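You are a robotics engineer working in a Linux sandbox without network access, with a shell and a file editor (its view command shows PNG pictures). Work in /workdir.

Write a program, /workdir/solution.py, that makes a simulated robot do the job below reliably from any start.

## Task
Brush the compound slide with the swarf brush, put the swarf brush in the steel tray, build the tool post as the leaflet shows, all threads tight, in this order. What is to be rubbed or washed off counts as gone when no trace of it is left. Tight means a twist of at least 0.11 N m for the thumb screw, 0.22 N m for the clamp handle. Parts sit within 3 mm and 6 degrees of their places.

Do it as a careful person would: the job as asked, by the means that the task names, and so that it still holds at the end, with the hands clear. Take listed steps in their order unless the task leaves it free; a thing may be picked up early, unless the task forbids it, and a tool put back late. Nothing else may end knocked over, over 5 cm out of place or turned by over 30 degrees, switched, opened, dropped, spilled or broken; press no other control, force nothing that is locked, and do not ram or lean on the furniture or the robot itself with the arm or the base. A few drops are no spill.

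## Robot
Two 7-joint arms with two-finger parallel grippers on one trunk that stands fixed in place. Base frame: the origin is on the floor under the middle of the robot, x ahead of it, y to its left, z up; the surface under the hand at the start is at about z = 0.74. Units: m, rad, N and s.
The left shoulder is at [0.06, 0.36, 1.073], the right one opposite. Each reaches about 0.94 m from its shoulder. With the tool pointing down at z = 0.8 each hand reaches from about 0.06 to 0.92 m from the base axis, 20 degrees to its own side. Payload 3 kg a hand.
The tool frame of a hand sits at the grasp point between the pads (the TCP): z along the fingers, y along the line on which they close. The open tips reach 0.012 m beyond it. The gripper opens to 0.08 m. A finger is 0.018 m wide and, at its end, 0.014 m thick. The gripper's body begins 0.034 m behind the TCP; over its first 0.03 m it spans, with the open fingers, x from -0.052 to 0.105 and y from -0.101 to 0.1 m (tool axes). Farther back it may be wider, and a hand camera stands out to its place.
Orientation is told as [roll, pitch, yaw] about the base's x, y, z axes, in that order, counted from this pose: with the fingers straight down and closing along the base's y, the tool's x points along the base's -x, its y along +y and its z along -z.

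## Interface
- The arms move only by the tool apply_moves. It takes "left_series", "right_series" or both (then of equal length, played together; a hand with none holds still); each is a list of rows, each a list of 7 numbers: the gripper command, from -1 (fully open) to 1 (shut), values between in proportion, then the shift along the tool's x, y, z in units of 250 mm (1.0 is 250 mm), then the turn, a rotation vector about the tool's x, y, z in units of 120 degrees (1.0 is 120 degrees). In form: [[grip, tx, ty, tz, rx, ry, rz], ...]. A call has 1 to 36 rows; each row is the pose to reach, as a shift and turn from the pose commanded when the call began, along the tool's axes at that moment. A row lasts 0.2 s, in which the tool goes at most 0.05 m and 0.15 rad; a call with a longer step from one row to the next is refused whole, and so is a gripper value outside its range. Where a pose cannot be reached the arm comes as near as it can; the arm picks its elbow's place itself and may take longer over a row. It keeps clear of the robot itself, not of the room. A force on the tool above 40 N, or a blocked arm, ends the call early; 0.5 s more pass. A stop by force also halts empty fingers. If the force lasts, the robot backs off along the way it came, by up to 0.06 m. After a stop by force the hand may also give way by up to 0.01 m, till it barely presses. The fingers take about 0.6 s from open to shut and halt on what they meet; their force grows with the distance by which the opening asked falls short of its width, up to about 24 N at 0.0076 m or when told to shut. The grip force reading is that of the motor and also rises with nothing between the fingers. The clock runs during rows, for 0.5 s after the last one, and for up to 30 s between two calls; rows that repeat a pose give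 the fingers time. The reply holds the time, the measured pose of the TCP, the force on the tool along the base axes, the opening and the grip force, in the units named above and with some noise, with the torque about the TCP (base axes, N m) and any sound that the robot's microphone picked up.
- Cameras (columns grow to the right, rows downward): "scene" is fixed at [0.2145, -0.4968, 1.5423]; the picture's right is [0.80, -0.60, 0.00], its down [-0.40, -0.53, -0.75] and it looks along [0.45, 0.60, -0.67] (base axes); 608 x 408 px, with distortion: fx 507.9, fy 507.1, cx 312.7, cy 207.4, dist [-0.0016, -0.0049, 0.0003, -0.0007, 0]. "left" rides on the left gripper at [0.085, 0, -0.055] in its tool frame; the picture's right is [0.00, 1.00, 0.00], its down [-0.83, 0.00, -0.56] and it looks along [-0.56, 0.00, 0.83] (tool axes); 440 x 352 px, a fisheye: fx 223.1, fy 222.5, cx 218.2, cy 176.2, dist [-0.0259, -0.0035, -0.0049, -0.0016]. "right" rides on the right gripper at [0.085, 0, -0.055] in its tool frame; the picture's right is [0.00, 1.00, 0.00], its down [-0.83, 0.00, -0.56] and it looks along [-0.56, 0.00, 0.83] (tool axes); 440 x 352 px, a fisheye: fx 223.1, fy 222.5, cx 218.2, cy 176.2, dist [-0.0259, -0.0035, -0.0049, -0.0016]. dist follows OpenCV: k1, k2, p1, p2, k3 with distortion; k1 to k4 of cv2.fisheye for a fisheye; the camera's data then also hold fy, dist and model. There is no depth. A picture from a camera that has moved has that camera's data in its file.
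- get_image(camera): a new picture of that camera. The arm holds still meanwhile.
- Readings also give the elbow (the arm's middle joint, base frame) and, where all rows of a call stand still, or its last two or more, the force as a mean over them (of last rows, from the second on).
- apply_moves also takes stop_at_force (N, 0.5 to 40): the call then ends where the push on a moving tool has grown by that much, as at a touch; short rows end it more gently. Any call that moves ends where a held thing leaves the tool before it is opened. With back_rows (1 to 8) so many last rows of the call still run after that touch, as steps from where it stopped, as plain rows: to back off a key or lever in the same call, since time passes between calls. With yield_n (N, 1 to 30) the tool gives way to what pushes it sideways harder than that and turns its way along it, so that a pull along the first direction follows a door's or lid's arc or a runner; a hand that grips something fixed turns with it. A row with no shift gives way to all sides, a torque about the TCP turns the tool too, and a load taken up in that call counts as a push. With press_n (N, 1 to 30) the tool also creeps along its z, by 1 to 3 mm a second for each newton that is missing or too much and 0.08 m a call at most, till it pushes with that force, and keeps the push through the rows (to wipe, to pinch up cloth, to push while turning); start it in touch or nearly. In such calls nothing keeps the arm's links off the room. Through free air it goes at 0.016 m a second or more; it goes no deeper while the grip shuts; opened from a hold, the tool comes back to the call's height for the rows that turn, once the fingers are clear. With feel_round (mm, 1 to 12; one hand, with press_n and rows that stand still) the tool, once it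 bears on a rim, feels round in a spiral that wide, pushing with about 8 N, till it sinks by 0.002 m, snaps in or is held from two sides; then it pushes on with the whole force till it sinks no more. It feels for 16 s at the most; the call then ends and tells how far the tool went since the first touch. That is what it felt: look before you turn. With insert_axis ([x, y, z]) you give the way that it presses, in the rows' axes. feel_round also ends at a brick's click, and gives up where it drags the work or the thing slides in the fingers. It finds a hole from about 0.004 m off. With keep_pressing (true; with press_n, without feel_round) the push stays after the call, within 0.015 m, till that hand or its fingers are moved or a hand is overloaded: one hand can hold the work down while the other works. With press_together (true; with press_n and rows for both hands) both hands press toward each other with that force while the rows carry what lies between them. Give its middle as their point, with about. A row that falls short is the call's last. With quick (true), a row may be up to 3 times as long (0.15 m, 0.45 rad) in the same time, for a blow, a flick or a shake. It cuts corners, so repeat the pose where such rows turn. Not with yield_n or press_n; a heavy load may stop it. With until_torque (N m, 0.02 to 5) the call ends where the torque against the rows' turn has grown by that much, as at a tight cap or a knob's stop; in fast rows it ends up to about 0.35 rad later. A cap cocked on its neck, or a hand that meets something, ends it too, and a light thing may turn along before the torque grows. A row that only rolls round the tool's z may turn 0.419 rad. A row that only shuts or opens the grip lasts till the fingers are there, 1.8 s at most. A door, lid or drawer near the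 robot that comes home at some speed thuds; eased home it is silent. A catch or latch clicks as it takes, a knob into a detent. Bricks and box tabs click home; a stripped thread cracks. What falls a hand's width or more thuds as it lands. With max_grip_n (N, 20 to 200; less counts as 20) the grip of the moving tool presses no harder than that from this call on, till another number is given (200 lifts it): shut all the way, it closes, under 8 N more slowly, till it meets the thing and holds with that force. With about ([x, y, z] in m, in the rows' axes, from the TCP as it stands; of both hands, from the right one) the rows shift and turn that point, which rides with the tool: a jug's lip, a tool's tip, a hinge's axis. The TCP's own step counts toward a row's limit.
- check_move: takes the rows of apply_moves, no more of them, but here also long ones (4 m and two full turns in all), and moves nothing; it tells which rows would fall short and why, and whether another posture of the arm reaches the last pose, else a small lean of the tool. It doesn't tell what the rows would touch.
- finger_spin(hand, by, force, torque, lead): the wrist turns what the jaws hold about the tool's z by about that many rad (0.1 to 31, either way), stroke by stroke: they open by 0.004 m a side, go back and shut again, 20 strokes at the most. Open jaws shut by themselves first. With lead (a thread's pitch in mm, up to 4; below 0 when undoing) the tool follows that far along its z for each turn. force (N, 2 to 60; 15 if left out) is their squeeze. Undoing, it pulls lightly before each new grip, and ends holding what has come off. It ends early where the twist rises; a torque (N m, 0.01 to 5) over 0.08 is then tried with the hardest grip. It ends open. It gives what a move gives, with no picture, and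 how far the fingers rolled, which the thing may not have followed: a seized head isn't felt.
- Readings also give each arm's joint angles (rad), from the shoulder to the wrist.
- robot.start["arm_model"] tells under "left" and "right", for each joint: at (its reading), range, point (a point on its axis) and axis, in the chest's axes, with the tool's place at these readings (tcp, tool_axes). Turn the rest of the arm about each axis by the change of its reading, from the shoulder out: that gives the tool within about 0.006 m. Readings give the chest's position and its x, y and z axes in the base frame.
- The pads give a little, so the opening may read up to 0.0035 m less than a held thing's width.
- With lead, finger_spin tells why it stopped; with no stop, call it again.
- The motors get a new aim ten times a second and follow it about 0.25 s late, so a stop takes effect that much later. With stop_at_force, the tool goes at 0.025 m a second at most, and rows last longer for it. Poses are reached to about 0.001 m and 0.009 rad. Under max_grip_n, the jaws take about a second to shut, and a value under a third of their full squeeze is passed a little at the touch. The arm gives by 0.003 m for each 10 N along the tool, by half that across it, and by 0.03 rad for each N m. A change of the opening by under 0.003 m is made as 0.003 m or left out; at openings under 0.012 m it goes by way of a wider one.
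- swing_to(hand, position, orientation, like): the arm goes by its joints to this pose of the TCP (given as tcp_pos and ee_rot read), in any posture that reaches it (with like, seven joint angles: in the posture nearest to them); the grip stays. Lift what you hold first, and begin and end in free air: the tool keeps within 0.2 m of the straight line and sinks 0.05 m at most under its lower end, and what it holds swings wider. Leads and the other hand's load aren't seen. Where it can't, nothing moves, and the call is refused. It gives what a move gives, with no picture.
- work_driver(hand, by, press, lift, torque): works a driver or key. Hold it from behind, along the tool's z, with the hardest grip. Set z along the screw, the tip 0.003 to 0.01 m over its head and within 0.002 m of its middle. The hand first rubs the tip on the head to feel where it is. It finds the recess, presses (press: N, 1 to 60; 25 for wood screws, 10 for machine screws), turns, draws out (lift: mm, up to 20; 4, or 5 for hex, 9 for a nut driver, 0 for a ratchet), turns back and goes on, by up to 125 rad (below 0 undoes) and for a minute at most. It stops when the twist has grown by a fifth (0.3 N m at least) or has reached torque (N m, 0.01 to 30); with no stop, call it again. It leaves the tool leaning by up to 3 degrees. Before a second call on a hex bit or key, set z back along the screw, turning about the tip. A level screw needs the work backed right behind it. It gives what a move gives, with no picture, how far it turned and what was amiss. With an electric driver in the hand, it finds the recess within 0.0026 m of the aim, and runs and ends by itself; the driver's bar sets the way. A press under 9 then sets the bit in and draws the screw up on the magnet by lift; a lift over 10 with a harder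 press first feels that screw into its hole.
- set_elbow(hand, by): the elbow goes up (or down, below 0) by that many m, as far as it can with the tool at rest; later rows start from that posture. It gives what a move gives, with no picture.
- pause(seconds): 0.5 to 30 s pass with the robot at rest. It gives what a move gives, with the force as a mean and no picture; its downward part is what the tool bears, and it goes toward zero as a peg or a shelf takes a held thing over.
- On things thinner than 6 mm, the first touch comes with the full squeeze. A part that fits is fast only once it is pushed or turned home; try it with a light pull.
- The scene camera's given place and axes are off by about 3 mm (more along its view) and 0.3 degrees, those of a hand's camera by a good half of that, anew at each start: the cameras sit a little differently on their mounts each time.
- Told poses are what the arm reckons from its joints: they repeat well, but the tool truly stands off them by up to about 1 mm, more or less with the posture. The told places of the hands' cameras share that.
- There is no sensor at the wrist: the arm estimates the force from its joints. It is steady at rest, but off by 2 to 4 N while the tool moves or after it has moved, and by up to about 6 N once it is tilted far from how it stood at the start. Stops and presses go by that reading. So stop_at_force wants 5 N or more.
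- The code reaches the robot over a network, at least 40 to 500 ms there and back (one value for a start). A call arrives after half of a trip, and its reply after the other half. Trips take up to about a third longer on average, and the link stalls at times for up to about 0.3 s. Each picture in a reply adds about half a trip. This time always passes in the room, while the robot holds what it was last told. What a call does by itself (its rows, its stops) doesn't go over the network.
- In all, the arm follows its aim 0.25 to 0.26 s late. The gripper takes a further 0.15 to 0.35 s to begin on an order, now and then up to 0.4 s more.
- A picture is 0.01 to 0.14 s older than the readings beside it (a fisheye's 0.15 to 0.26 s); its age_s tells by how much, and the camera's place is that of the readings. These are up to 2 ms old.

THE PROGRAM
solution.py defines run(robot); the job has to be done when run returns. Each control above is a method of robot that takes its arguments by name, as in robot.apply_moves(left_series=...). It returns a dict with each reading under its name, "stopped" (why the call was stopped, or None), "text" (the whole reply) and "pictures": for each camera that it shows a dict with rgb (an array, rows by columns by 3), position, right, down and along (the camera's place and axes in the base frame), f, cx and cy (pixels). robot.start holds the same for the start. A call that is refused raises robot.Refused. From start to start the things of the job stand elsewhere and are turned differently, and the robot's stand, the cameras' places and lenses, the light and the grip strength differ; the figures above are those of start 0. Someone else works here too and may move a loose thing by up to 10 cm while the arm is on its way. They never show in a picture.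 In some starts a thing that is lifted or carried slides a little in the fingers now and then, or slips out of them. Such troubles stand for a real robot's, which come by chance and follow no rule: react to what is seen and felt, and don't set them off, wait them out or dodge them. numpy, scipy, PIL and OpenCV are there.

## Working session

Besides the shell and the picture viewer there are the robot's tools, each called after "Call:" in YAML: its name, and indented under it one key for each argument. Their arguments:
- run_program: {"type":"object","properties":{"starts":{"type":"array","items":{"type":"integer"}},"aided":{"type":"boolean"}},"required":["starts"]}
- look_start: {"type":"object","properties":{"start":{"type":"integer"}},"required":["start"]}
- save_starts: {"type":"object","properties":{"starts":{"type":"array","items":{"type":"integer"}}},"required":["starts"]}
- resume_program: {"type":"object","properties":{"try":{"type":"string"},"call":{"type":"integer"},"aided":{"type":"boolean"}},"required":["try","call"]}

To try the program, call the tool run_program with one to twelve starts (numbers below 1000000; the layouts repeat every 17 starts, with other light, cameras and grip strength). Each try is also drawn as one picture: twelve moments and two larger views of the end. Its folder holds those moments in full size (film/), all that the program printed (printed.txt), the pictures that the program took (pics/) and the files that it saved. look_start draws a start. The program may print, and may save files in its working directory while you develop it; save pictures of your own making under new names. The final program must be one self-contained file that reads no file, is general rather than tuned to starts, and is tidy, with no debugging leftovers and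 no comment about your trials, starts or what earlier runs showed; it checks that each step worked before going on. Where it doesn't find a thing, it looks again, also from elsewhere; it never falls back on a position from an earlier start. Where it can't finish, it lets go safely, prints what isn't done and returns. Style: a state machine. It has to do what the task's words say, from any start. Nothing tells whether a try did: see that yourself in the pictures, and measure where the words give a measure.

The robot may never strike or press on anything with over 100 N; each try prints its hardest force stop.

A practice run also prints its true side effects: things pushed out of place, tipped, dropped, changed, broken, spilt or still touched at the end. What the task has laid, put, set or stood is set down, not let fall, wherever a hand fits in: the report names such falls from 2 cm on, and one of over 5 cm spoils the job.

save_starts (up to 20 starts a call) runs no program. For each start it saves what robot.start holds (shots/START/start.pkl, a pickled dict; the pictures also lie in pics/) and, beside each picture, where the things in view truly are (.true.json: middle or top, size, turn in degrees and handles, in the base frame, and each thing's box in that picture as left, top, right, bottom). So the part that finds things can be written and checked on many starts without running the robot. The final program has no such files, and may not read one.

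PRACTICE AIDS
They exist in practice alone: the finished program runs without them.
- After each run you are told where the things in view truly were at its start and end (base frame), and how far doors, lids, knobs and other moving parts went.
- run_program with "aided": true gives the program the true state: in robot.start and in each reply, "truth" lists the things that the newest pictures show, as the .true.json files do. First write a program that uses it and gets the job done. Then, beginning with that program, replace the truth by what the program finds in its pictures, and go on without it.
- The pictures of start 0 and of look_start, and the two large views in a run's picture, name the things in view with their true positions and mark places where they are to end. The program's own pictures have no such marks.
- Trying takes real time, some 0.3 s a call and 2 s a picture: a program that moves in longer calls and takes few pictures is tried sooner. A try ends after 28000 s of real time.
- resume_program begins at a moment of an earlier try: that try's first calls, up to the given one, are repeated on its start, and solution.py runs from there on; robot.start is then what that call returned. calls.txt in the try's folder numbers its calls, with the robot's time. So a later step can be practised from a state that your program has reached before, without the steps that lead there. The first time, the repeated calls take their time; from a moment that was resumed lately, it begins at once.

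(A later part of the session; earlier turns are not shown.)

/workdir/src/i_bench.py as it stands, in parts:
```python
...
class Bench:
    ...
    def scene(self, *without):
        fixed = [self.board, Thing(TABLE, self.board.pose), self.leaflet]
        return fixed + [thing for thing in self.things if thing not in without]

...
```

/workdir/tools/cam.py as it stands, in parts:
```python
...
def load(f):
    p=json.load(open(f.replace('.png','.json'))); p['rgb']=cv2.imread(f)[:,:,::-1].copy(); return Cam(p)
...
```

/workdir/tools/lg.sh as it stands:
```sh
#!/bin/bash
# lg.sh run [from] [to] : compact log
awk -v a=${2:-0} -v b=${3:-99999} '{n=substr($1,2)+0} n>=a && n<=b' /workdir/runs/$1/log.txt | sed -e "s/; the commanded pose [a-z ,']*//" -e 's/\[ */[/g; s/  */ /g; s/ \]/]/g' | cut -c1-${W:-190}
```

```bash
cd /workdir; ls -la runs/027*/views.pkl; cat > tools/track.py <<'E'
"""track.py run name... : truth of things over time (changes only)"""
import sys,pickle,numpy as np
f=open(f'/workdir/runs/{sys.argv[1]}/views.pkl','rb'); last={}
while f.peek(1):
    m=pickle.load(f)
    for x in m['truth']:
        if any(n in x['name'] for n in sys.argv[2:]) and 'centre' in x:
            v=(tuple(np.round(np.array(x['centre'])*1000,1).tolist()),x.get('yaw'),x.get('tilt'))
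            if last.get(x['name'])!=v: print(m['n'],x['name'],v); last[x['name']]=v
E
for s in 0 5 12; do echo == $s; grep '====' runs/028_start$s/log.txt | awk '{printf "%s %s %s; ",$1,$4,$6}'; echo; python3 tools/track.py 028_start$s red turret | tail -n +5; done
```

```text
-rw-r--r-- 1 agent agent 40820746 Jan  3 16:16 runs/027_start0/views.pkl
-rw-r--r-- 1 agent agent 23036003 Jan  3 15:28 runs/027_start1/views.pkl
-rw-r--r-- 1 agent agent 37411842 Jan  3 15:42 runs/027_start3/views.pkl
-rw-r--r-- 1 agent agent 40535589 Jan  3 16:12 runs/027_start5/views.pkl
== 0
[0 ORIENT 0s; [0 SURVEY pin; [31 SECURE pin; [51 FIT pin; [83 FIT sleeve; [108 FIT turret; [133 FIT tool; [157 FIT screw; [200 SCREW_DOWN screw; [269 RECOVER screw; [272 SURVEY screw; [302 SCREW_DOWN screw; [336 SQUARE washer; [346 FIT washer; [368 FIT collar; [390 FIT handle; [414 CLAMP handle; [583 INSPECT 1764s; [590 FINISH 1773s; 
149 red turning tool ((767.0, 94.0, 843.0), 90.0, 0)
157 red turning tool ((768.0, 111.0, 798.0), 91.0, 0)
275 tool turret ((770.0, 134.0, 802.0), 180.0, 0)
275 red turning tool ((768.0, 111.0, 798.0), 90.0, 0)
336 tool turret ((771.0, 134.0, 802.0), -176.0, 0)
336 red turning tool ((771.0, 110.0, 798.0), 94.0, 0)
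346 tool turret ((771.0, 134.0, 802.0), -179.0, 0)
346 red turning tool ((770.0, 109.0, 798.0), 92.0, 0)
368 tool turret ((770.0, 134.0, 802.0), -179.0, 0)
368 red turning tool ((770.0, 110.0, 798.0), 92.0, 0)
426 red turning tool ((769.0, 110.0, 798.0), 92.0, 0)
462 tool turret ((771.0, 134.0, 802.0), -178.0, 0)
462 red turning tool ((773.0, 110.0, 798.0), 95.0, 0)
573 red turning tool ((774.0, 110.0, 798.0), 95.0, 0)
== 5
[0 ORIENT 0s; [0 SURVEY pin; [31 SECURE pin; [72 FIT pin; [94 FIT sleeve; [117 FIT turret; [140 FIT tool; [184 FIT screw; [226 SCREW_DOWN screw; [293 RECOVER screw; [296 SURVEY screw; [326 SCREW_DOWN screw; [360 FIT washer; [382 FIT collar; [404 FIT handle; [428 CLAMP handle; [544 INSPECT 1599s; [551 FINISH 1611s; 
140 tool turret ((770.0, 135.0, 802.0), 0.0, 0)
156 red turning tool ((711.0, -194.0, 784.0), 30.0, 1)
164 red turning tool ((712.0, -194.0, 761.0), 30.0, 0)
176 red turning tool ((767.0, 95.0, 844.0), 90.0, 0)
184 red turning tool ((767.0, 112.0, 798.0), 90.0, 0)
299 tool turret ((771.0, 135.0, 802.0), 1.0, 0)
299 red turning tool ((770.0, 111.0, 798.0), 93.0, 0)
360 tool turret ((771.0, 133.0, 802.0), 0.0, 0)
360 red turning tool ((767.0, 107.0, 798.0), 93.0, 0)
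440 tool turret ((771.0, 134.0, 802.0), 0.0, 0)
452 tool turret ((770.0, 133.0, 802.0), 0.0, 0)
544 tool turret ((771.0, 133.0, 802.0), 0.0, 0)
== 12
[0 ORIENT 0s; [0 SURVEY pin; [31 SECURE pin; [51 FIT pin; [74 FIT sleeve; [100 FIT turret; [123 FIT tool; [147 FIT screw; [170 SCREW_DOWN screw; [240 FIT washer; [265 FIT collar; [274 RECOVER collar; [276 SURVEY collar; [307 FIT collar; [317 RECOVER collar; [319 SURVEY collar; [350 FIT collar; [360 RECOVER collar; [362 SURVEY collar; [374 RECOVER collar; [376 SURVEY collar; [379 RECOVER collar; [381 SURVEY collar; [384 RECOVER collar; [386 FINISH collar; 
139 red turning tool ((767.0, -7.0, 843.0), 90.0, 0)
147 red turning tool ((768.0, 11.0, 798.0), 91.0, 0)
166 red turning tool ((768.0, 12.0, 798.0), 91.0, 0)
240 tool turret ((771.0, 34.0, 802.0), -90.0, 0)
240 red turning tool ((771.0, 10.0, 798.0), 93.0, 0)
```

```bash
cd /workdir; f() { W=170 tools/lg.sh $1 $2 $3 | grep -v 'confirm\|!! stopped in row . (.*torque\|\] grip thumb screw [0-9.]* \[\|stroke thumb\|\] turned' ; }; f 028_start10 | grep -v 'truth \(tray\|swarf\|blue\|compound\|red\|centre\|spacing\|thumb\|tool\)' | awk '/FIT index/{f=1} /FIT centre/{f=0} /FIT thrust/{f=1} /FIT spacing/{f=0} /FIT clamp/{f=1} f' | head -150
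```

```text
[31 65s] ==== FIT index pin real 111s
[31 65s] pick index pin left cost 3.7 at pick 0.0 flaw 1.71 arrival 1.93 tilt 0.0 grasp [-0. 0. 15.5] [0. 0. -1.] 8.0 21.1
[40 110s] truth index pin err [-0.7 -1. 0.5] tilt 0/0 yaw -5/-140.0 z 0.765 
[40 110s] pick index pin left cost 3.64 at pick 0.0 flaw 1.71 arrival 1.93 tilt 0.0 grasp [-0. 0. 15.5] [0. 0. -1.] 8.0 21.1
[44 120s] reached [-0.16 0.49 0.49]
[45 122s] grip index pin 6.8 for 8.0 [0.4 0.1 -0.6]
[46 124s] drop goal 1.92 [789.21 115.2 778.97] tilt 0.01 run 0 lift 0
[48 128s] hold index pin kept 0.26 slid 0.48 [0.13 0.55 -5.1] SLID opening 6.8
[48 128s] truth index pin err [-0.2 -0.4 -0.9] tilt 5/1 yaw -45/164.0 z 0.862 
[48 128s] drop goal 1.95 [789.1 115.13 778.97] tilt 5.12 run 0 lift 0
[50 131s] hold index pin kept 0.24 slid 0.39 [0.47 0.87 -5.94] opening 6.8
[50 131s] truth index pin err [-0.4 -0.2 -0.] tilt 5/5 yaw -60/150.0 z 0.861 
[50 131s] drop stop 6.64 [659.55 -40.73 765.7] tilt 0.07 run 0 lift 0
[52 137s] hold index pin kept 0.22 slid 0.29 [0.66 0.74 -1.65] opening 6.8
[52 137s] truth index pin err [-0.7 0.1 0.] tilt 0/1 yaw -60/150.0 z 0.787 
[54 145s] sank stopped in row 25 [0.25 0.04 -0.56] [-0.3 0.2 2.8] 6.8
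[55 145s] hold index pin kept 0.25 slid 0.38 [-0.28 -0.18 2.78] opening 6.8
[55 145s] truth index pin err [-0.2 0.4 -0.9] tilt 0/1 yaw -60/150.0 z 0.766 
[57 149s] pick index pin left cost 3.64 at pick 0.0 flaw 1.71 arrival 1.93 tilt 0.07 grasp [-0. 0. 15.5] [0. 0. -1.] 8.0 21.1
[64 160s] truth index pin err [-1.2 1.2 0.7] tilt 0/0 yaw -60/150.0 z 0.765 
[64 160s] pick index pin left cost 3.64 at pick 0.0 flaw 1.71 arrival 1.93 tilt 0.02 grasp [-0. 0. 15.5] [0. 0. -1.] 8.0 21.1
[68 169s] reached [0.5 -0.14 -0.51]
[69 171s] grip index pin 6.4 for 8.0 [-0.2 -2.7 0.3]
[70 173s] drop goal 2.19 [788.83 114.87 778.97] tilt 0.02 run 0 lift 0
[72 176s] hold index pin kept -0.0 slid -0.0 [0. 0. -0.] SLID opening 6.8
[72 176s] truth index pin err [-1.4 0.9 1.9] tilt 0/0 yaw -45/128.0 z 0.815 
[74 182s] sank stopped in row 13 [-0.22 0.3 13.53] [1.2 -0.6 1.] 6.8
[76 186s] peck [0.48 -0.22 -0.7] [-0.9 0.1 4.3] True
[78 189s] peck [0.37 -0.8 0.4] [0. 0.2 1.4] False
[80 193s] peck [0.61 0.71 -0.1] [1.1 1. 2.7] True
[82 196s] peck [-0.45 -0.43 -0.3] [-1.6 0.1 2.6] True
[84 200s] peck [0.61 -0.28 0.4] [-0.8 0.9 3.8] True
[86 203s] peck [0.45 0.07 0.4] [0.5 -0.5 4.2] True
[88 206s] peck [0.47 -0.12 -0.] [0.3 0.2 3.4] True
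[90 210s] peck [0.48 -0.59 0.1] [0.1 1.7 4.] True
[92 213s] peck [0.3 -0.2 -0.] [0.3 0.9 3.1] True
[94 217s] peck [0.34 -0.14 -0.] [0.6 1.6 4.3] True
[96 220s] peck [0.32 0.22 0.1] [0.5 2.5 3.6] True
[98 224s] peck [0.65 -0.02 0.2] [-0.3 1.1 4.2] True
[100 227s] peck [0.54 -0.17 0.1] [-0.2 1.9 4.7] True
[102 231s] peck [0.01 -0.05 0.2] [-0.3 0.6 4.5] True
[104 234s] peck [0.4 -0.31 -0.2] [-0.5 0.2 3.] True
[106 238s] peck [0.24 -0.25 -0.1] [-0.7 -0.3 2.3] True
[108 241s] peck [-0.08 0.24 0.1] [-0.8 1.6 2.5] True
[110 245s] peck [0.66 -0.21 -0.2] [0.5 2.2 1.9] True
[112 248s] peck [0.53 -0.08 -0.4] [1.3 0.3 3.4] True
[114 252s] peck [0.21 0.04 -0.4] [-0.3 0.8 4.2] True
[116 255s] peck [0.64 -0.16 -0.1] [-1. 2.3 3.7] True
[118 259s] peck [0.62 0.17 -0.2] [-1.4 2.2 2.9] True
[120 262s] peck [0.56 -0.63 0.1] [2.1 1.4 0.2] False
[122 265s] peck [0.19 -0.28 -0.1] [-0.6 2.2 3.1] True
[124 269s] peck [-0.07 -0.09 -0.3] [0.1 1.9 4.1] True
[126 272s] peck [0.1 0.04 -0.3] [-0.4 2.5 4.3] True
[128 276s] peck [0.15 -0.05 -0.3] [-1.6 2. 4.5] True
[130 279s] peck [0.12 -0.22 -0.3] [-0.7 1.2 5.1] True
[132 283s] peck [0.39 -1.51 0.2] [1.2 -0.9 1.] False
[134 286s] peck [-0.17 -0.95 2.6] [4.1 -4. 1.] False
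[134 286s] SETBACK the index pin does not find its way in
[134 286s] ==== RECOVER index pin real 360s
[136 290s] drop goal 0.01 [659.55 -40.73 765.7] tilt 0.07 run 0 lift 0
[138 294s] hold index pin kept 0.43 slid 0.43 [-0.02 0.18 -0.04] opening 6.8
[138 294s] truth index pin err [-0. 0.5 0.2] tilt 0/7 yaw -45/127.0 z 0.787 
[140 303s] sank stopped in row 27 [0.51 0.48 0.36] [0.7 -0.3 0.6] 6.8
[141 303s] hold index pin kept 0.53 slid 0.57 [0.11 0.21 0.74] opening 6.8
[141 303s] truth index pin err [-1. 0.7 0.] tilt 0/9 yaw -45/126.0 z 0.766 
[143 306s] ==== SURVEY index pin real 390s
[173 368s] truth clamp handle err [-0.3 -0.8 0.3] tilt 7/7 yaw -0/0.0 z 0.779 
[173 368s] truth thrust washer err [-0.5 -0.3 -0.1] tilt 0/0 yaw -0/-90.0 z 0.764 
[173 368s] truth index pin err [-0.8 0.2 0.7] tilt 0/0 yaw -45/127.0 z 0.765 
[173 368s] found 15 missing []
[173 368s] ==== FIT index pin real 439s
[173 368s] pick index pin left cost 3.83 at pick 0.0 flaw 1.91 arrival 1.93 tilt 0.04 grasp [-0. 0. 15.5] [0. 0. -1.] 8.0 21.1
[182 395s] truth index pin err [-0.7 -0.9 0.7] tilt 0/0 yaw -45/127.0 z 0.765 
[182 395s] pick index pin left cost 3.83 at pick 0.0 flaw 1.91 arrival 1.93 tilt 0.0 grasp [-0. 0. 15.5] [0. 0. -1.] 8.0 21.1
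[186 404s] reached [0.51 -0. 0.39]
[187 406s] grip index pin 6.8 for 8.0 [1.9 0.5 0.6]
[188 408s] drop goal 1.86 [788.82 115.49 778.97] tilt 0.02 run 0 lift 0
[190 411s] hold index pin kept -0.0 slid -0.0 [0. -0. -0.] SLID opening 6.8
[190 411s] truth index pin err [0.4 -0.9 -0.2] tilt 0/2 yaw -45/125.0 z 0.816 
[192 421s] sank stopped in row 29 [0.72 -0.04 0.33] [0.7 -0.4 0.5] 6.8
[193 421s] hold index pin kept -0.0 slid -0.0 [-0. 0. -0.] SLID opening 6.8
[193 421s] truth index pin err [0.2 -1. -0.7] tilt 0/1 yaw -45/125.0 z 0.78 
[197 427s] seat index pin 0.0 0.0 [0. 0. 0. 0. 0. 0.]
[197 427s] truth index pin err [-0.5 -1. -0.] tilt 0/0 yaw 90/125.0 z 0.779 
[202 435s] seat index pin 0.75 0.24 [-0.07 0.15 -1.32 -0.14 -0.11 0.]
[202 435s] truth index pin err [-0.6 -0.9 -1.4] tilt 0/0 yaw 90/125.0 z 0.779 
[444 1014s] ==== FIT thrust washer real 1338s
[444 1014s] pick thrust washer left cost 2.75 at pick 0.01 flaw 2.23 arrival 0.5 tilt 5.0 grasp [-0.78 0. 8.97] [0.09 0. -1.] 26.0 39.1
[451 1026s] truth thrust washer err [-1.4 0.1 -0.1] tilt 0/0 yaw 0/-90.0 z 0.764 
[451 1026s] pick thrust washer left cost 2.72 at pick 0.18 flaw 2.23 arrival 0.3 tilt 0.0 grasp [-0. 0. 9.] [0. 0. -1.] 26.0 39.1
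[455 1035s] reached [-0.05 0.2 -0.4]
[456 1037s] grip thrust washer 24.8 for 26.0 [-0.6 0.1 0.1]
[457 1039s] drop goal 0.47 [769.76 134.57 827.96] tilt 0.01 run 0 lift 0
[459 1043s] hold thrust washer kept 0.57 slid 0.57 [-0.21 0.16 -0.63] opening 24.8
[459 1043s] truth thrust washer err [-0.9 0.2 0.1] tilt 0/0 yaw -15/-105.0 z 0.869 
[461 1050s] sank stopped in row 17 [-0.36 0.46 21.94] [0.9 0.8 -0.3] 24.8
[462 1053s] pushed [-0.26 0.57 20.84] [1.2 0.8 -0.3]
[463 1055s] sank stopped in row 4 ( [-0.26 0.56 20.84] [1.7 0.7 -0.6] 24.8
[464 1058s] pushed [-0.06 0.56 20.64] [2.3 0.4 -0.6]
[465 1059s] sank stopped in row 2 ( [0.04 0.46 20.74] [1.1 1.1 0.5] 24.8
[465 1059s] SETBACK the thrust washer does not go down to its place
[465 1059s] ==== RECOVER thrust washer real 1409s
[467 1062s] drop goal 0.24 [659.51 -142.93 763.88] tilt 0.07 run 0 lift 0
[469 1066s] hold thrust washer kept -0.16 slid 0.46 [-5.25 3.95 32.62] SLID opening 24.8
[469 1066s] truth thrust washer err [1.7 -1.2 -3.7] tilt 32/27 yaw -30/-120.0 z 0.782 
[469 1066s] drop goal 0.78 [659.51 -142.93 763.88] tilt 32.6 run 0 lift 0
[471 1070s] hold thrust washer kept -0.04 slid 0.33 [-5.42 3.84 32.8] SLID opening 24.8
[471 1070s] truth thrust washer err [3.6 -2.3 -2.3] tilt 0/5 yaw -30/-120.0 z 0.787 
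[473 1077s] sank stopped in row 19 [1.33 -0.75 -0.23] [1.7 -1.8 0.2] 24.8
[475 1080s] ==== SURVEY thrust washer real 1455s
[505 1142s] truth clamp handle err [-0.4 -0.7 0.3] tilt 10/10 yaw -0/0.0 z 0.778 
[505 1142s] truth thrust washer err [0.2 -0.2 -0.6] tilt 15/22 yaw -30/-120.0 z 0.766 
[505 1142s] found 15 missing []
[505 1142s] ==== FIT thrust washer real 1510s
[505 1142s] pick thrust washer left cost 3.04 at pick 0.05 flaw 2.4 arrival 0.5 tilt 9.65 grasp [0.78 0. 8.97] [-0.09 0. -1.] 26.0 39.1
[514 1168s] truth thrust washer err [-0.2 -0.1 -0.8] tilt 21/22 yaw -31/-120.0 z 0.766 
[514 1168s] pick thrust washer left cost 3.04 at pick 0.13 flaw 2.4 arrival 0.5 tilt 16.21 grasp [0.78 0. 8.97] [-0.09 0. -1.] 26.0 39.1
[518 1176s] reached [0.65 -0.06 -0.3]
[519 1178s] grip thrust washer 24.6 for 26.0 [1.4 -0.4 0.6]
[520 1180s] drop goal 0.88 [770.58 133.93 827.94] tilt 5.03 run 0 lift 0
[522 1184s] hold thrust washer kept 0.53 slid 0.54 [-0.28 0.03 -0.66] opening 24.6
[522 1184s] truth thrust washer err [-1.3 -0.6 -0.7] tilt 0/4 yaw -0/-104.0 z 0.87 
[524 1191s] sank stopped in row 16 [0.46 0.28 22.71] [2. -0.3 0.2] 24.6
[526 1194s] peck [0.86 0.37 -1.7] [4.6 1.5 1.4] True
[527 1199s] sank stopped in row 21 [0.96 0.07 -1.89] [1.4 0.8 0.6] 24.6
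[528 1199s] hold thrust washer kept 0.26 slid 0.41 [-1.09 -0.62 4.1] opening 24.6
[528 1199s] truth thrust washer err [-1. -0.5 -1.] tilt 0/10 yaw -1/-104.0 z 0.827 
[532 1205s] seat thrust washer 0.8 0.76 [-0.21 -0.18 -1.98 0.05 -0.16 -0.]
[532 1205s] truth thrust washer err [0.5 -0.7 -2.] tilt 0/0 yaw 90/-105.0 z 0.825 
[554 1249s] ==== FIT clamp handle real 1664s
[554 1249s] pick clamp handle right cost 3.36 at pick 0.2 flaw 0.07 arrival 3.01 tilt 20.18 grasp [-4.5 0. 12.04] [0.5 0. -0.87] 28.0 41.1
[562 1277s] truth clamp handle err [-0.6 -0.4 0.2] tilt 10/10 yaw -0/0.0 z 0.778 
[562 1277s] pick clamp handle right cost 3.28 at pick 0.2 flaw 0.07 arrival 3.01 tilt 19.98 grasp [-4.5 0. 12.04] [0.5 0. -0.87] 28.0 41.1
[566 1286s] reached [0.44 -0. 0.06]
[567 1287s] grip clamp handle 27.2 for 28.0 [2.2 0.6 0.1]
[568 1289s] drop goal 3.15 [769.82 134.39 866.34] tilt 30.01 run 60 lift 0
[570 1294s] hold clamp handle kept 0.27 slid 0.28 [-0.1 0.07 -0.12] opening 27.2
[570 1294s] truth clamp handle err [-0.9 0. -0.7] tilt 0/1 yaw 60/59.0 z 0.893 
[572 1300s] sank stopped in row 16 [-0.51 0.95 1.75] [1. 2.7 1.7] 27.2
[573 1300s] hold clamp handle kept 0.2 slid 0.28 [0.12 0.28 -2.43] opening 27.2
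[573 1300s] truth clamp handle err [-0.4 0.5 -0.9] tilt 0/3 yaw 60/59.0 z 0.878 
[574 1304s] stroke clamp handle 0.22 60 60.42 torque [-0.08 -0.02 -0.28] force [0.6 -1.6 1.6] None
[578 1310s] seat clamp handle 0.26 -0.06 [-0.02 0.06 -1.31 -0.12 0.05 1.13]
[578 1310s] truth clamp handle err [-41.5 11.4 106.7] tilt 0/92 yaw 1/148.0 z 0.767 
[578 1310s] seat clamp handle 0.27 -0.07 [-0.04 0.02 -1.26 -0. 0.21 -0.93]
[578 1310s] truth clamp handle err [-105.1 23.2 106.9] tilt 0/92 yaw 158/148.0 z 0.767 
[583 1317s] seat clamp handle 0.3 -0.09 [-0.05 -0.04 -1.27 -0.03 0.45 -0.02]
[583 1317s] truth clamp handle err [-105.1 23.1 107.] tilt 1/92 yaw 158/148.0 z 0.767 
[583 1317s] seat clamp handle 0.28 -0.06 [-0.05 -0.12 -1.8 -0.22 0.24 0.33]
[583 1317s] truth clamp handle err [-60.3 40.7 106.1] tilt 0/92 yaw 65/148.0 z 0.767 
```

```bash
cd /workdir; W=330 tools/lg.sh 028_start12 240 | grep -v 'confirm\|truth' | head -60; sed -n '515,560p' runs/028_start12/calls.txt | cut -c1-200; wc -l runs/028_start12/calls.txt; python3 - <<'E'
import json,glob
t=json.load(open(glob.glob('/workdir/shots/10/pics/*scene.true.json')[0]))
for x in (t['things'] if isinstance(t,dict) else t): print(x['name'],x.get('size'),x.get('tilt'))
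E
for s in 0 5; do echo == $s; grep '====' runs/027_start$s/log.txt | awk '{printf "%s %s %s; ",$1,$4,$6}'; echo; python3 tools/track.py 027_start$s red turret blue | tail -n +9 | awk '{printf "%s; ",$0}' | sed 's/ turning tool//g; s/tool //g; s/\.0//g'; echo; done
```

```text
[240 597s] seat thumb screw 0.7 0.44 [0.01 -0.08 0.51 0.04 0.08 0.]
[240 597s] skew -0.16
[240 597s] ==== FIT thrust washer real 819s
[240 597s] pick thrust washer right cost 3.59 at pick 0.07 flaw 2.76 arrival 0.75 tilt 11.99 grasp [-2.18 0. 10.27] [0.21 0. -0.98] 26.0 39.1
[247 611s] pick thrust washer right cost 3.59 at pick 0.07 flaw 2.76 arrival 0.75 tilt 12.0 grasp [-2.18 0. 10.27] [0.21 0. -0.98] 26.0 39.1
[251 621s] reached [0.27 0.4 0.35]
[252 623s] grip thrust washer 24.7 for 26.0 [0. -1.2 0.6]
[253 625s] drop goal 1.08 [769.68 34.15 827.99] tilt 11.99 run 0 lift 0
[256 633s] hold thrust washer kept 0.36 slid 0.39 [-0.2 -0.54 0.61] opening 24.7
[258 641s] sank stopped in row 18 [0.6 0.06 14.89] [1.9 -0.7 2.4] 24.7
[259 645s] pushed [0.32 0.06 8.09] [6.3 1.1 3.3]
[260 649s] sank free [0.22 -0.04 -2.11] [4. 0.3 5.8] 24.7
[261 649s] hold thrust washer kept 0.4 slid 0.48 [0.23 0.34 -1.63] opening 24.7
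[265 656s] seat thrust washer 0.82 0.53 [-0.05 0.06 -0.79 0.01 -0.23 0.]
[265 656s] ==== FIT spacing collar real 906s
[265 656s] pick spacing collar left cost 9.28 at pick 4.61 flaw 2.33 arrival 2.29 tilt 60.0 grasp [9.09 0. 8.75] [-0.87 0. -0.5] 24.0 29.3
[274 682s] SETBACK no way is found to bring the spacing collar to its place
[274 682s] ==== RECOVER spacing collar real 926s
[276 687s] ==== SURVEY spacing collar real 928s
[307 759s] found 15 missing []
[307 759s] ==== FIT spacing collar real 981s
[307 759s] pick spacing collar left cost 9.7 at pick 4.61 flaw 2.77 arrival 2.29 tilt 60.0 grasp [9.09 0. 8.75] [-0.87 0. -0.5] 24.0 29.3
[317 792s] SETBACK no way is found to bring the spacing collar to its place
[317 792s] ==== RECOVER spacing collar real 1006s
[319 797s] ==== SURVEY spacing collar real 1009s
[350 868s] found 15 missing []
[350 868s] ==== FIT spacing collar real 1060s
[350 868s] pick spacing collar left cost 9.88 at pick 4.61 flaw 2.88 arrival 2.29 tilt 60.0 grasp [9.09 0. 8.75] [-0.87 0. -0.5] 24.0 29.3
[360 907s] SETBACK no way is found to bring the spacing collar to its place
[360 907s] ==== RECOVER spacing collar real 1087s
[362 912s] ==== SURVEY spacing collar real 1090s
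[374 947s] !! None left hand out of reach, approached as far as the arm can: row 10 (row 10: joint 3, 6 at its end (1 is at the shoulder); short by 0.006 m and 0.052 rad)
[374 947s] SETBACK the left arm was held up: it fell short
[374 947s] ==== RECOVER spacing collar real 1111s
[376 950s] !! None left hand out of reach, approached as far as the arm can: row 3 (row 3: joint 3, 6 at its end (1 is at the shoulder); short by 0.003 m and 0.017 rad)
[376 950s] ==== SURVEY spacing collar real 1113s
[378 953s] !! None left hand out of reach, approached as far as the arm can: row 3 (row 3: joint 3, 6 at its end (1 is at the shoulder); short by 0.017 m and 0.122 rad)
[379 953s] SETBACK a move was refused: row 1 steps farther than a row can; nothing moved
[379 953s] ==== RECOVER spacing collar real 1115s
[381 956s] !! None left hand out of reach, approached as far as the arm can: row 2 (row 2: joint 3, 6 at its end (1 is at the shoulder); short by 0.004 m and 0.0 rad)
[381 956s] ==== SURVEY spacing collar real 1117s
[383 959s] !! None left hand out of reach, approached as far as the arm can: row 3 (row 3: joint 3, 6 at its end (1 is at the shoulder); short by 0.016 m and 0.122 rad)
[384 959s] SETBACK a move was refused: row 1 steps farther than a row can; nothing moved
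[384 959s] ==== RECOVER spacing collar real 1119s
[386 962s] !! None left hand out of reach, approached as far as the arm can: row 2 (row 2: joint 3, 6 at its end (1 is at the shoulder); short by 0.004 m and 0.0 rad)
[386 962s] ==== FINISH spacing collar real 1121s
[388 971s] END real 1126s
386 runs/028_start12/calls.txt
swarf brush [0.153, 0.039, 0.014] 1
compound slide [0.211, 0.07, 0.097] 0
post tray [0.068, 0.266] None
index pin [0.008, 0.008, 0.021] 0
centre sleeve [0.02, 0.02, 0.042] 0
tool turret [0.058, 0.058, 0.042] 0
blue turning tool [0.012, 0.11, 0.012] 0
red turning tool [0.012, 0.11, 0.012] 0
thrust washer [0.026, 0.026, 0.004] 0
spacing collar [0.024, 0.024, 0.014] 0
thumb screw [0.018, 0.018, 0.042] 80
thumb screw [0.018, 0.018, 0.042] 80
thumb screw [0.018, 0.018, 0.042] 80
thumb screw [0.018, 0.018, 0.042] 80
clamp handle [0.094, 0.028, 0.054] 4
== 0
[0 ORIENT 0s; [0 SURVEY pin; [31 SECURE pin; [51 BRUSH pin; [84 STOW pin; [92 FIT pin; [114 RECOVER pin; [116 SURVEY pin; [146 FIT sleeve; [169 FIT turret; [194 FIT tool; [218 FIT tool; [242 FIT screw; [264 SCREW_DOWN screw; [387 FIT screw; [430 SCREW_DOWN screw; [554 FIT screw; [582 RECOVER screw; [584 SURVEY screw; [614 FIT screw; [636 SCREW_DOWN screw; [743 FIT screw; [772 SCREW_DOWN screw; [871 SQUARE washer; [882 FIT washer; [904 FIT collar; [929 FIT handle; [970 RECOVER handle; [982 SURVEY handle; [1012 FIT handle; [1037 CLAMP handle; [1057 RECOVER handle; [1059 SURVEY handle; [1089 FIT handle; [1104 RECOVER handle; [1106 SURVEY handle; [1136 FIT handle; [1151 RECOVER handle; [1153 SURVEY handle; [1183 FIT handle; [1198 RECOVER handle; [1200 RECOVER handle; [1202 FINISH handle; 
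242 blue ((774, 157, 798), -90, 0); 260 turret ((770, 135, 802), 180, 0); 260 blue ((773, 157, 798), -90, 0); 387 turret ((770, 134, 802), 177, 0); 387 blue ((774, 157, 798), -93, 0); 387 red ((765, 111, 798), 90, 0); 426 turret ((770, 134, 802), 178, 0); 426 blue ((774, 157, 798), -92, 0); 554 turret ((771, 135, 802), 173, 0); 554 blue ((777, 158, 798), -97, 0); 554 red ((764, 113, 798), 85, 0); 632 turret ((771, 135, 802), 174, 0); 632 red ((764, 113, 798), 86, 0); 743 turret ((771, 135, 802), 173, 0); 743 red ((764, 113, 798), 85, 0); 871 turret ((771, 135, 802), 174, 0); 871 blue ((776, 157, 798), -96, 0); 871 red ((764, 112, 798), 86, 0); 882 turret ((770, 136, 802), -179, 0); 882 blue ((773, 158, 798), -89, 0); 882 red ((766, 112, 798), 93, 0); 929 turret ((769, 135, 802), -180, 0); 929 blue ((773, 158, 798), -90, 0); 929 red ((765, 112, 798), 92, 0); 974 turret ((770, 136, 802), -180, 0); 974 blue ((773, 159, 798), -90, 0); 974 red ((766, 112, 798), 92, 0); 1037 blue ((773, 158, 798), -90, 0); 
== 5
[0 ORIENT 0s; [0 SURVEY pin; [31 SECURE pin; [73 BRUSH pin; [104 STOW pin; [112 FIT pin; [135 FIT sleeve; [158 FIT turret; [181 FIT tool; [205 FIT tool; [229 FIT screw; [270 SCREW_DOWN screw; [393 FIT screw; [416 SCREW_DOWN screw; [524 FIT screw; [546 SCREW_DOWN screw; [653 FIT screw; [677 SCREW_DOWN screw; [801 SQUARE washer; [812 FIT washer; [836 FIT collar; [858 FIT handle; [897 RECOVER handle; [910 SURVEY handle; [940 FIT handle; [965 CLAMP handle; [972 RECOVER handle; [974 SURVEY handle; [1004 FIT handle; [1019 RECOVER handle; [1021 SURVEY handle; [1051 FIT handle; [1066 RECOVER handle; [1068 SURVEY handle; [1098 FIT handle; [1113 RECOVER handle; [1115 SURVEY handle; [1145 FIT handle; [1160 RECOVER handle; [1162 FINISH handle; 
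221 blue ((772, 175, 844), -90, 0); 229 blue ((773, 157, 798), -90, 0); 266 blue ((772, 157, 798), -90, 0); 270 blue ((773, 157, 798), -90, 0); 393 turret ((769, 134, 802), -2, 0); 393 blue ((773, 156, 798), -92, 0); 393 red ((765, 111, 798), 89, 0); 412 turret ((770, 134, 802), -2, 0); 412 blue ((773, 156, 798), -91, 0); 412 red ((766, 110, 798), 90, 0); 524 turret ((771, 136, 802), -7, 0); 524 blue ((776, 157, 798), -96, 0); 524 red ((765, 112, 798), 85, 0); 542 turret ((771, 136, 802), -6, 0); 542 red ((765, 112, 798), 86, 0); 653 turret ((771, 136, 802), -7, 0); 653 blue ((776, 157, 798), -97, 0); 653 red ((765, 113, 798), 85, 0); 673 blue ((776, 157, 798), -96, 0); 801 blue ((777, 157, 798), -97, 0); 812 turret ((771, 136, 802), 1, 0); 812 blue ((773, 158, 798), -89, 0); 812 red ((768, 112, 798), 93, 0); 901 turret ((770, 136, 802), 1, 0); 901 red ((767, 112, 798), 93, 0); 
```

```bash
cd /workdir; ls; wc -l src/*; cat tools/build.py; cat /tmp/x3.py
```

```text
data
pics
runs
shots
solution.py
src
start0
tools
view
   236 src/a_geometry.py
   135 src/b_things.py
   150 src/c_camera.py
    91 src/d_fit.py
    32 src/e_hand.py
   286 src/f_find.py
   217 src/g_arm.py
   262 src/h_plan.py
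   139 src/i_bench.py
   147 src/j_eyes.py
   281 src/k_work.py
   281 src/l_job.py
  2257 total
"""build.py [final | <run folder> <call>]"""
import sys,glob,re
src=''.join(open(f).read() for f in sorted(glob.glob('/workdir/src/[a-y]_*.py')))
if sys.argv[1:2]==['final']:
    src=re.sub(r'(?m)^ *(trace|seen|offered|enter|swarfed)\(.*\n','',src)
else:
    res=f"'/workdir/runs/{sys.argv[1]}/state{int(sys.argv[2]):04d}.pkl'" if len(sys.argv)>2 and sys.argv[1]!='-' else 'None'
    src+=open('/workdir/tools/hooks.py').read()+f'RESUME={res}\n'+(open(sys.argv[3]).read() if len(sys.argv)>3 else '')
compile(src,'solution.py','exec'); open('/workdir/solution.py','w').write(src); print(len(src.split('\n')),'lines')

def _screw_down(self):
    seat, screw = self.unproven
    screw.pose = shift(z=self.bench.seat_pose(seat)[2, 3] + 2 - screw.place[2]) @ screw.pose
    pick, run = self.plan_grip(screw, self.doubt, threaded=True)
    arm = pick.arm
    self.reach(arm, pick.hand, pick.opening)
    angle = 0; after = [0.13, 0.13, 0.17, 0.21, 0.26, 0.13]; n = 0
    while after and n < 28:
        n += 1
        self.grip_anew(pick, screw, angle)
        angle, met = self.stroke(arm, screw, run, after[0])
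        self.turned[seat] += angle / 360
        trace('   turned', self.turned[seat], notes(arm.text) if met else '')
        if self.turned[seat] > 4.3 or met and self.turned[seat] > 3.7: after.pop(0)
    for tw in (0.06, 0.1, 0.13, 0.16):
        self.grip_anew(pick, screw, angle)
        a, met = self.stroke(arm, screw, -25, tw); angle = 0
        arm.set_opening(pick.opening)
    self.let_go(arm, pick.opening)
    self.prove_from(arm)
    trace('skew', self.bench.skew())
    self.tight.add(seat); self.unproven = None
    return self.due()

def _clamp(self):
    seat, handle = self.unproven
    after = [0.28, 0.28, 0.4]; n = 0
    while after and n < 16:
        n += 1
        pick, run = self.plan_grip(handle, self.doubt, threaded=True)
        self.reach(pick.arm, pick.hand, pick.opening)
        self.grip_anew(pick, handle)
        angle, met = self.stroke(pick.arm, handle, run if len(after) == 3 else min(run, 45), after[0])
        self.turned[seat] += angle / 360
        self.let_go(pick.arm, pick.opening)
        meant = handle.pose
        self.prove_from(pick.arm)
        lag = heading(inv(meant) @ handle.pose)
        trace('lever lag', lag, 'turned', self.turned[seat], 'skew', self.bench.skew())
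        if met or lag > 15: after.pop(0)
    self.tight.add(seat); self.unproven = None
    return self.due()

def experiment(job):
    job.run()
Job.screw_down, Job.clamp = _screw_down, _clamp
SEATS[:] = [s for i, s in enumerate(SEATS) if i not in (4, 6, 7, 8)]
_init = Job.__init__
def _i(self, robot):
    _init(self, robot); self.brushed = self.stowed = True
Job.__init__ = _i
```

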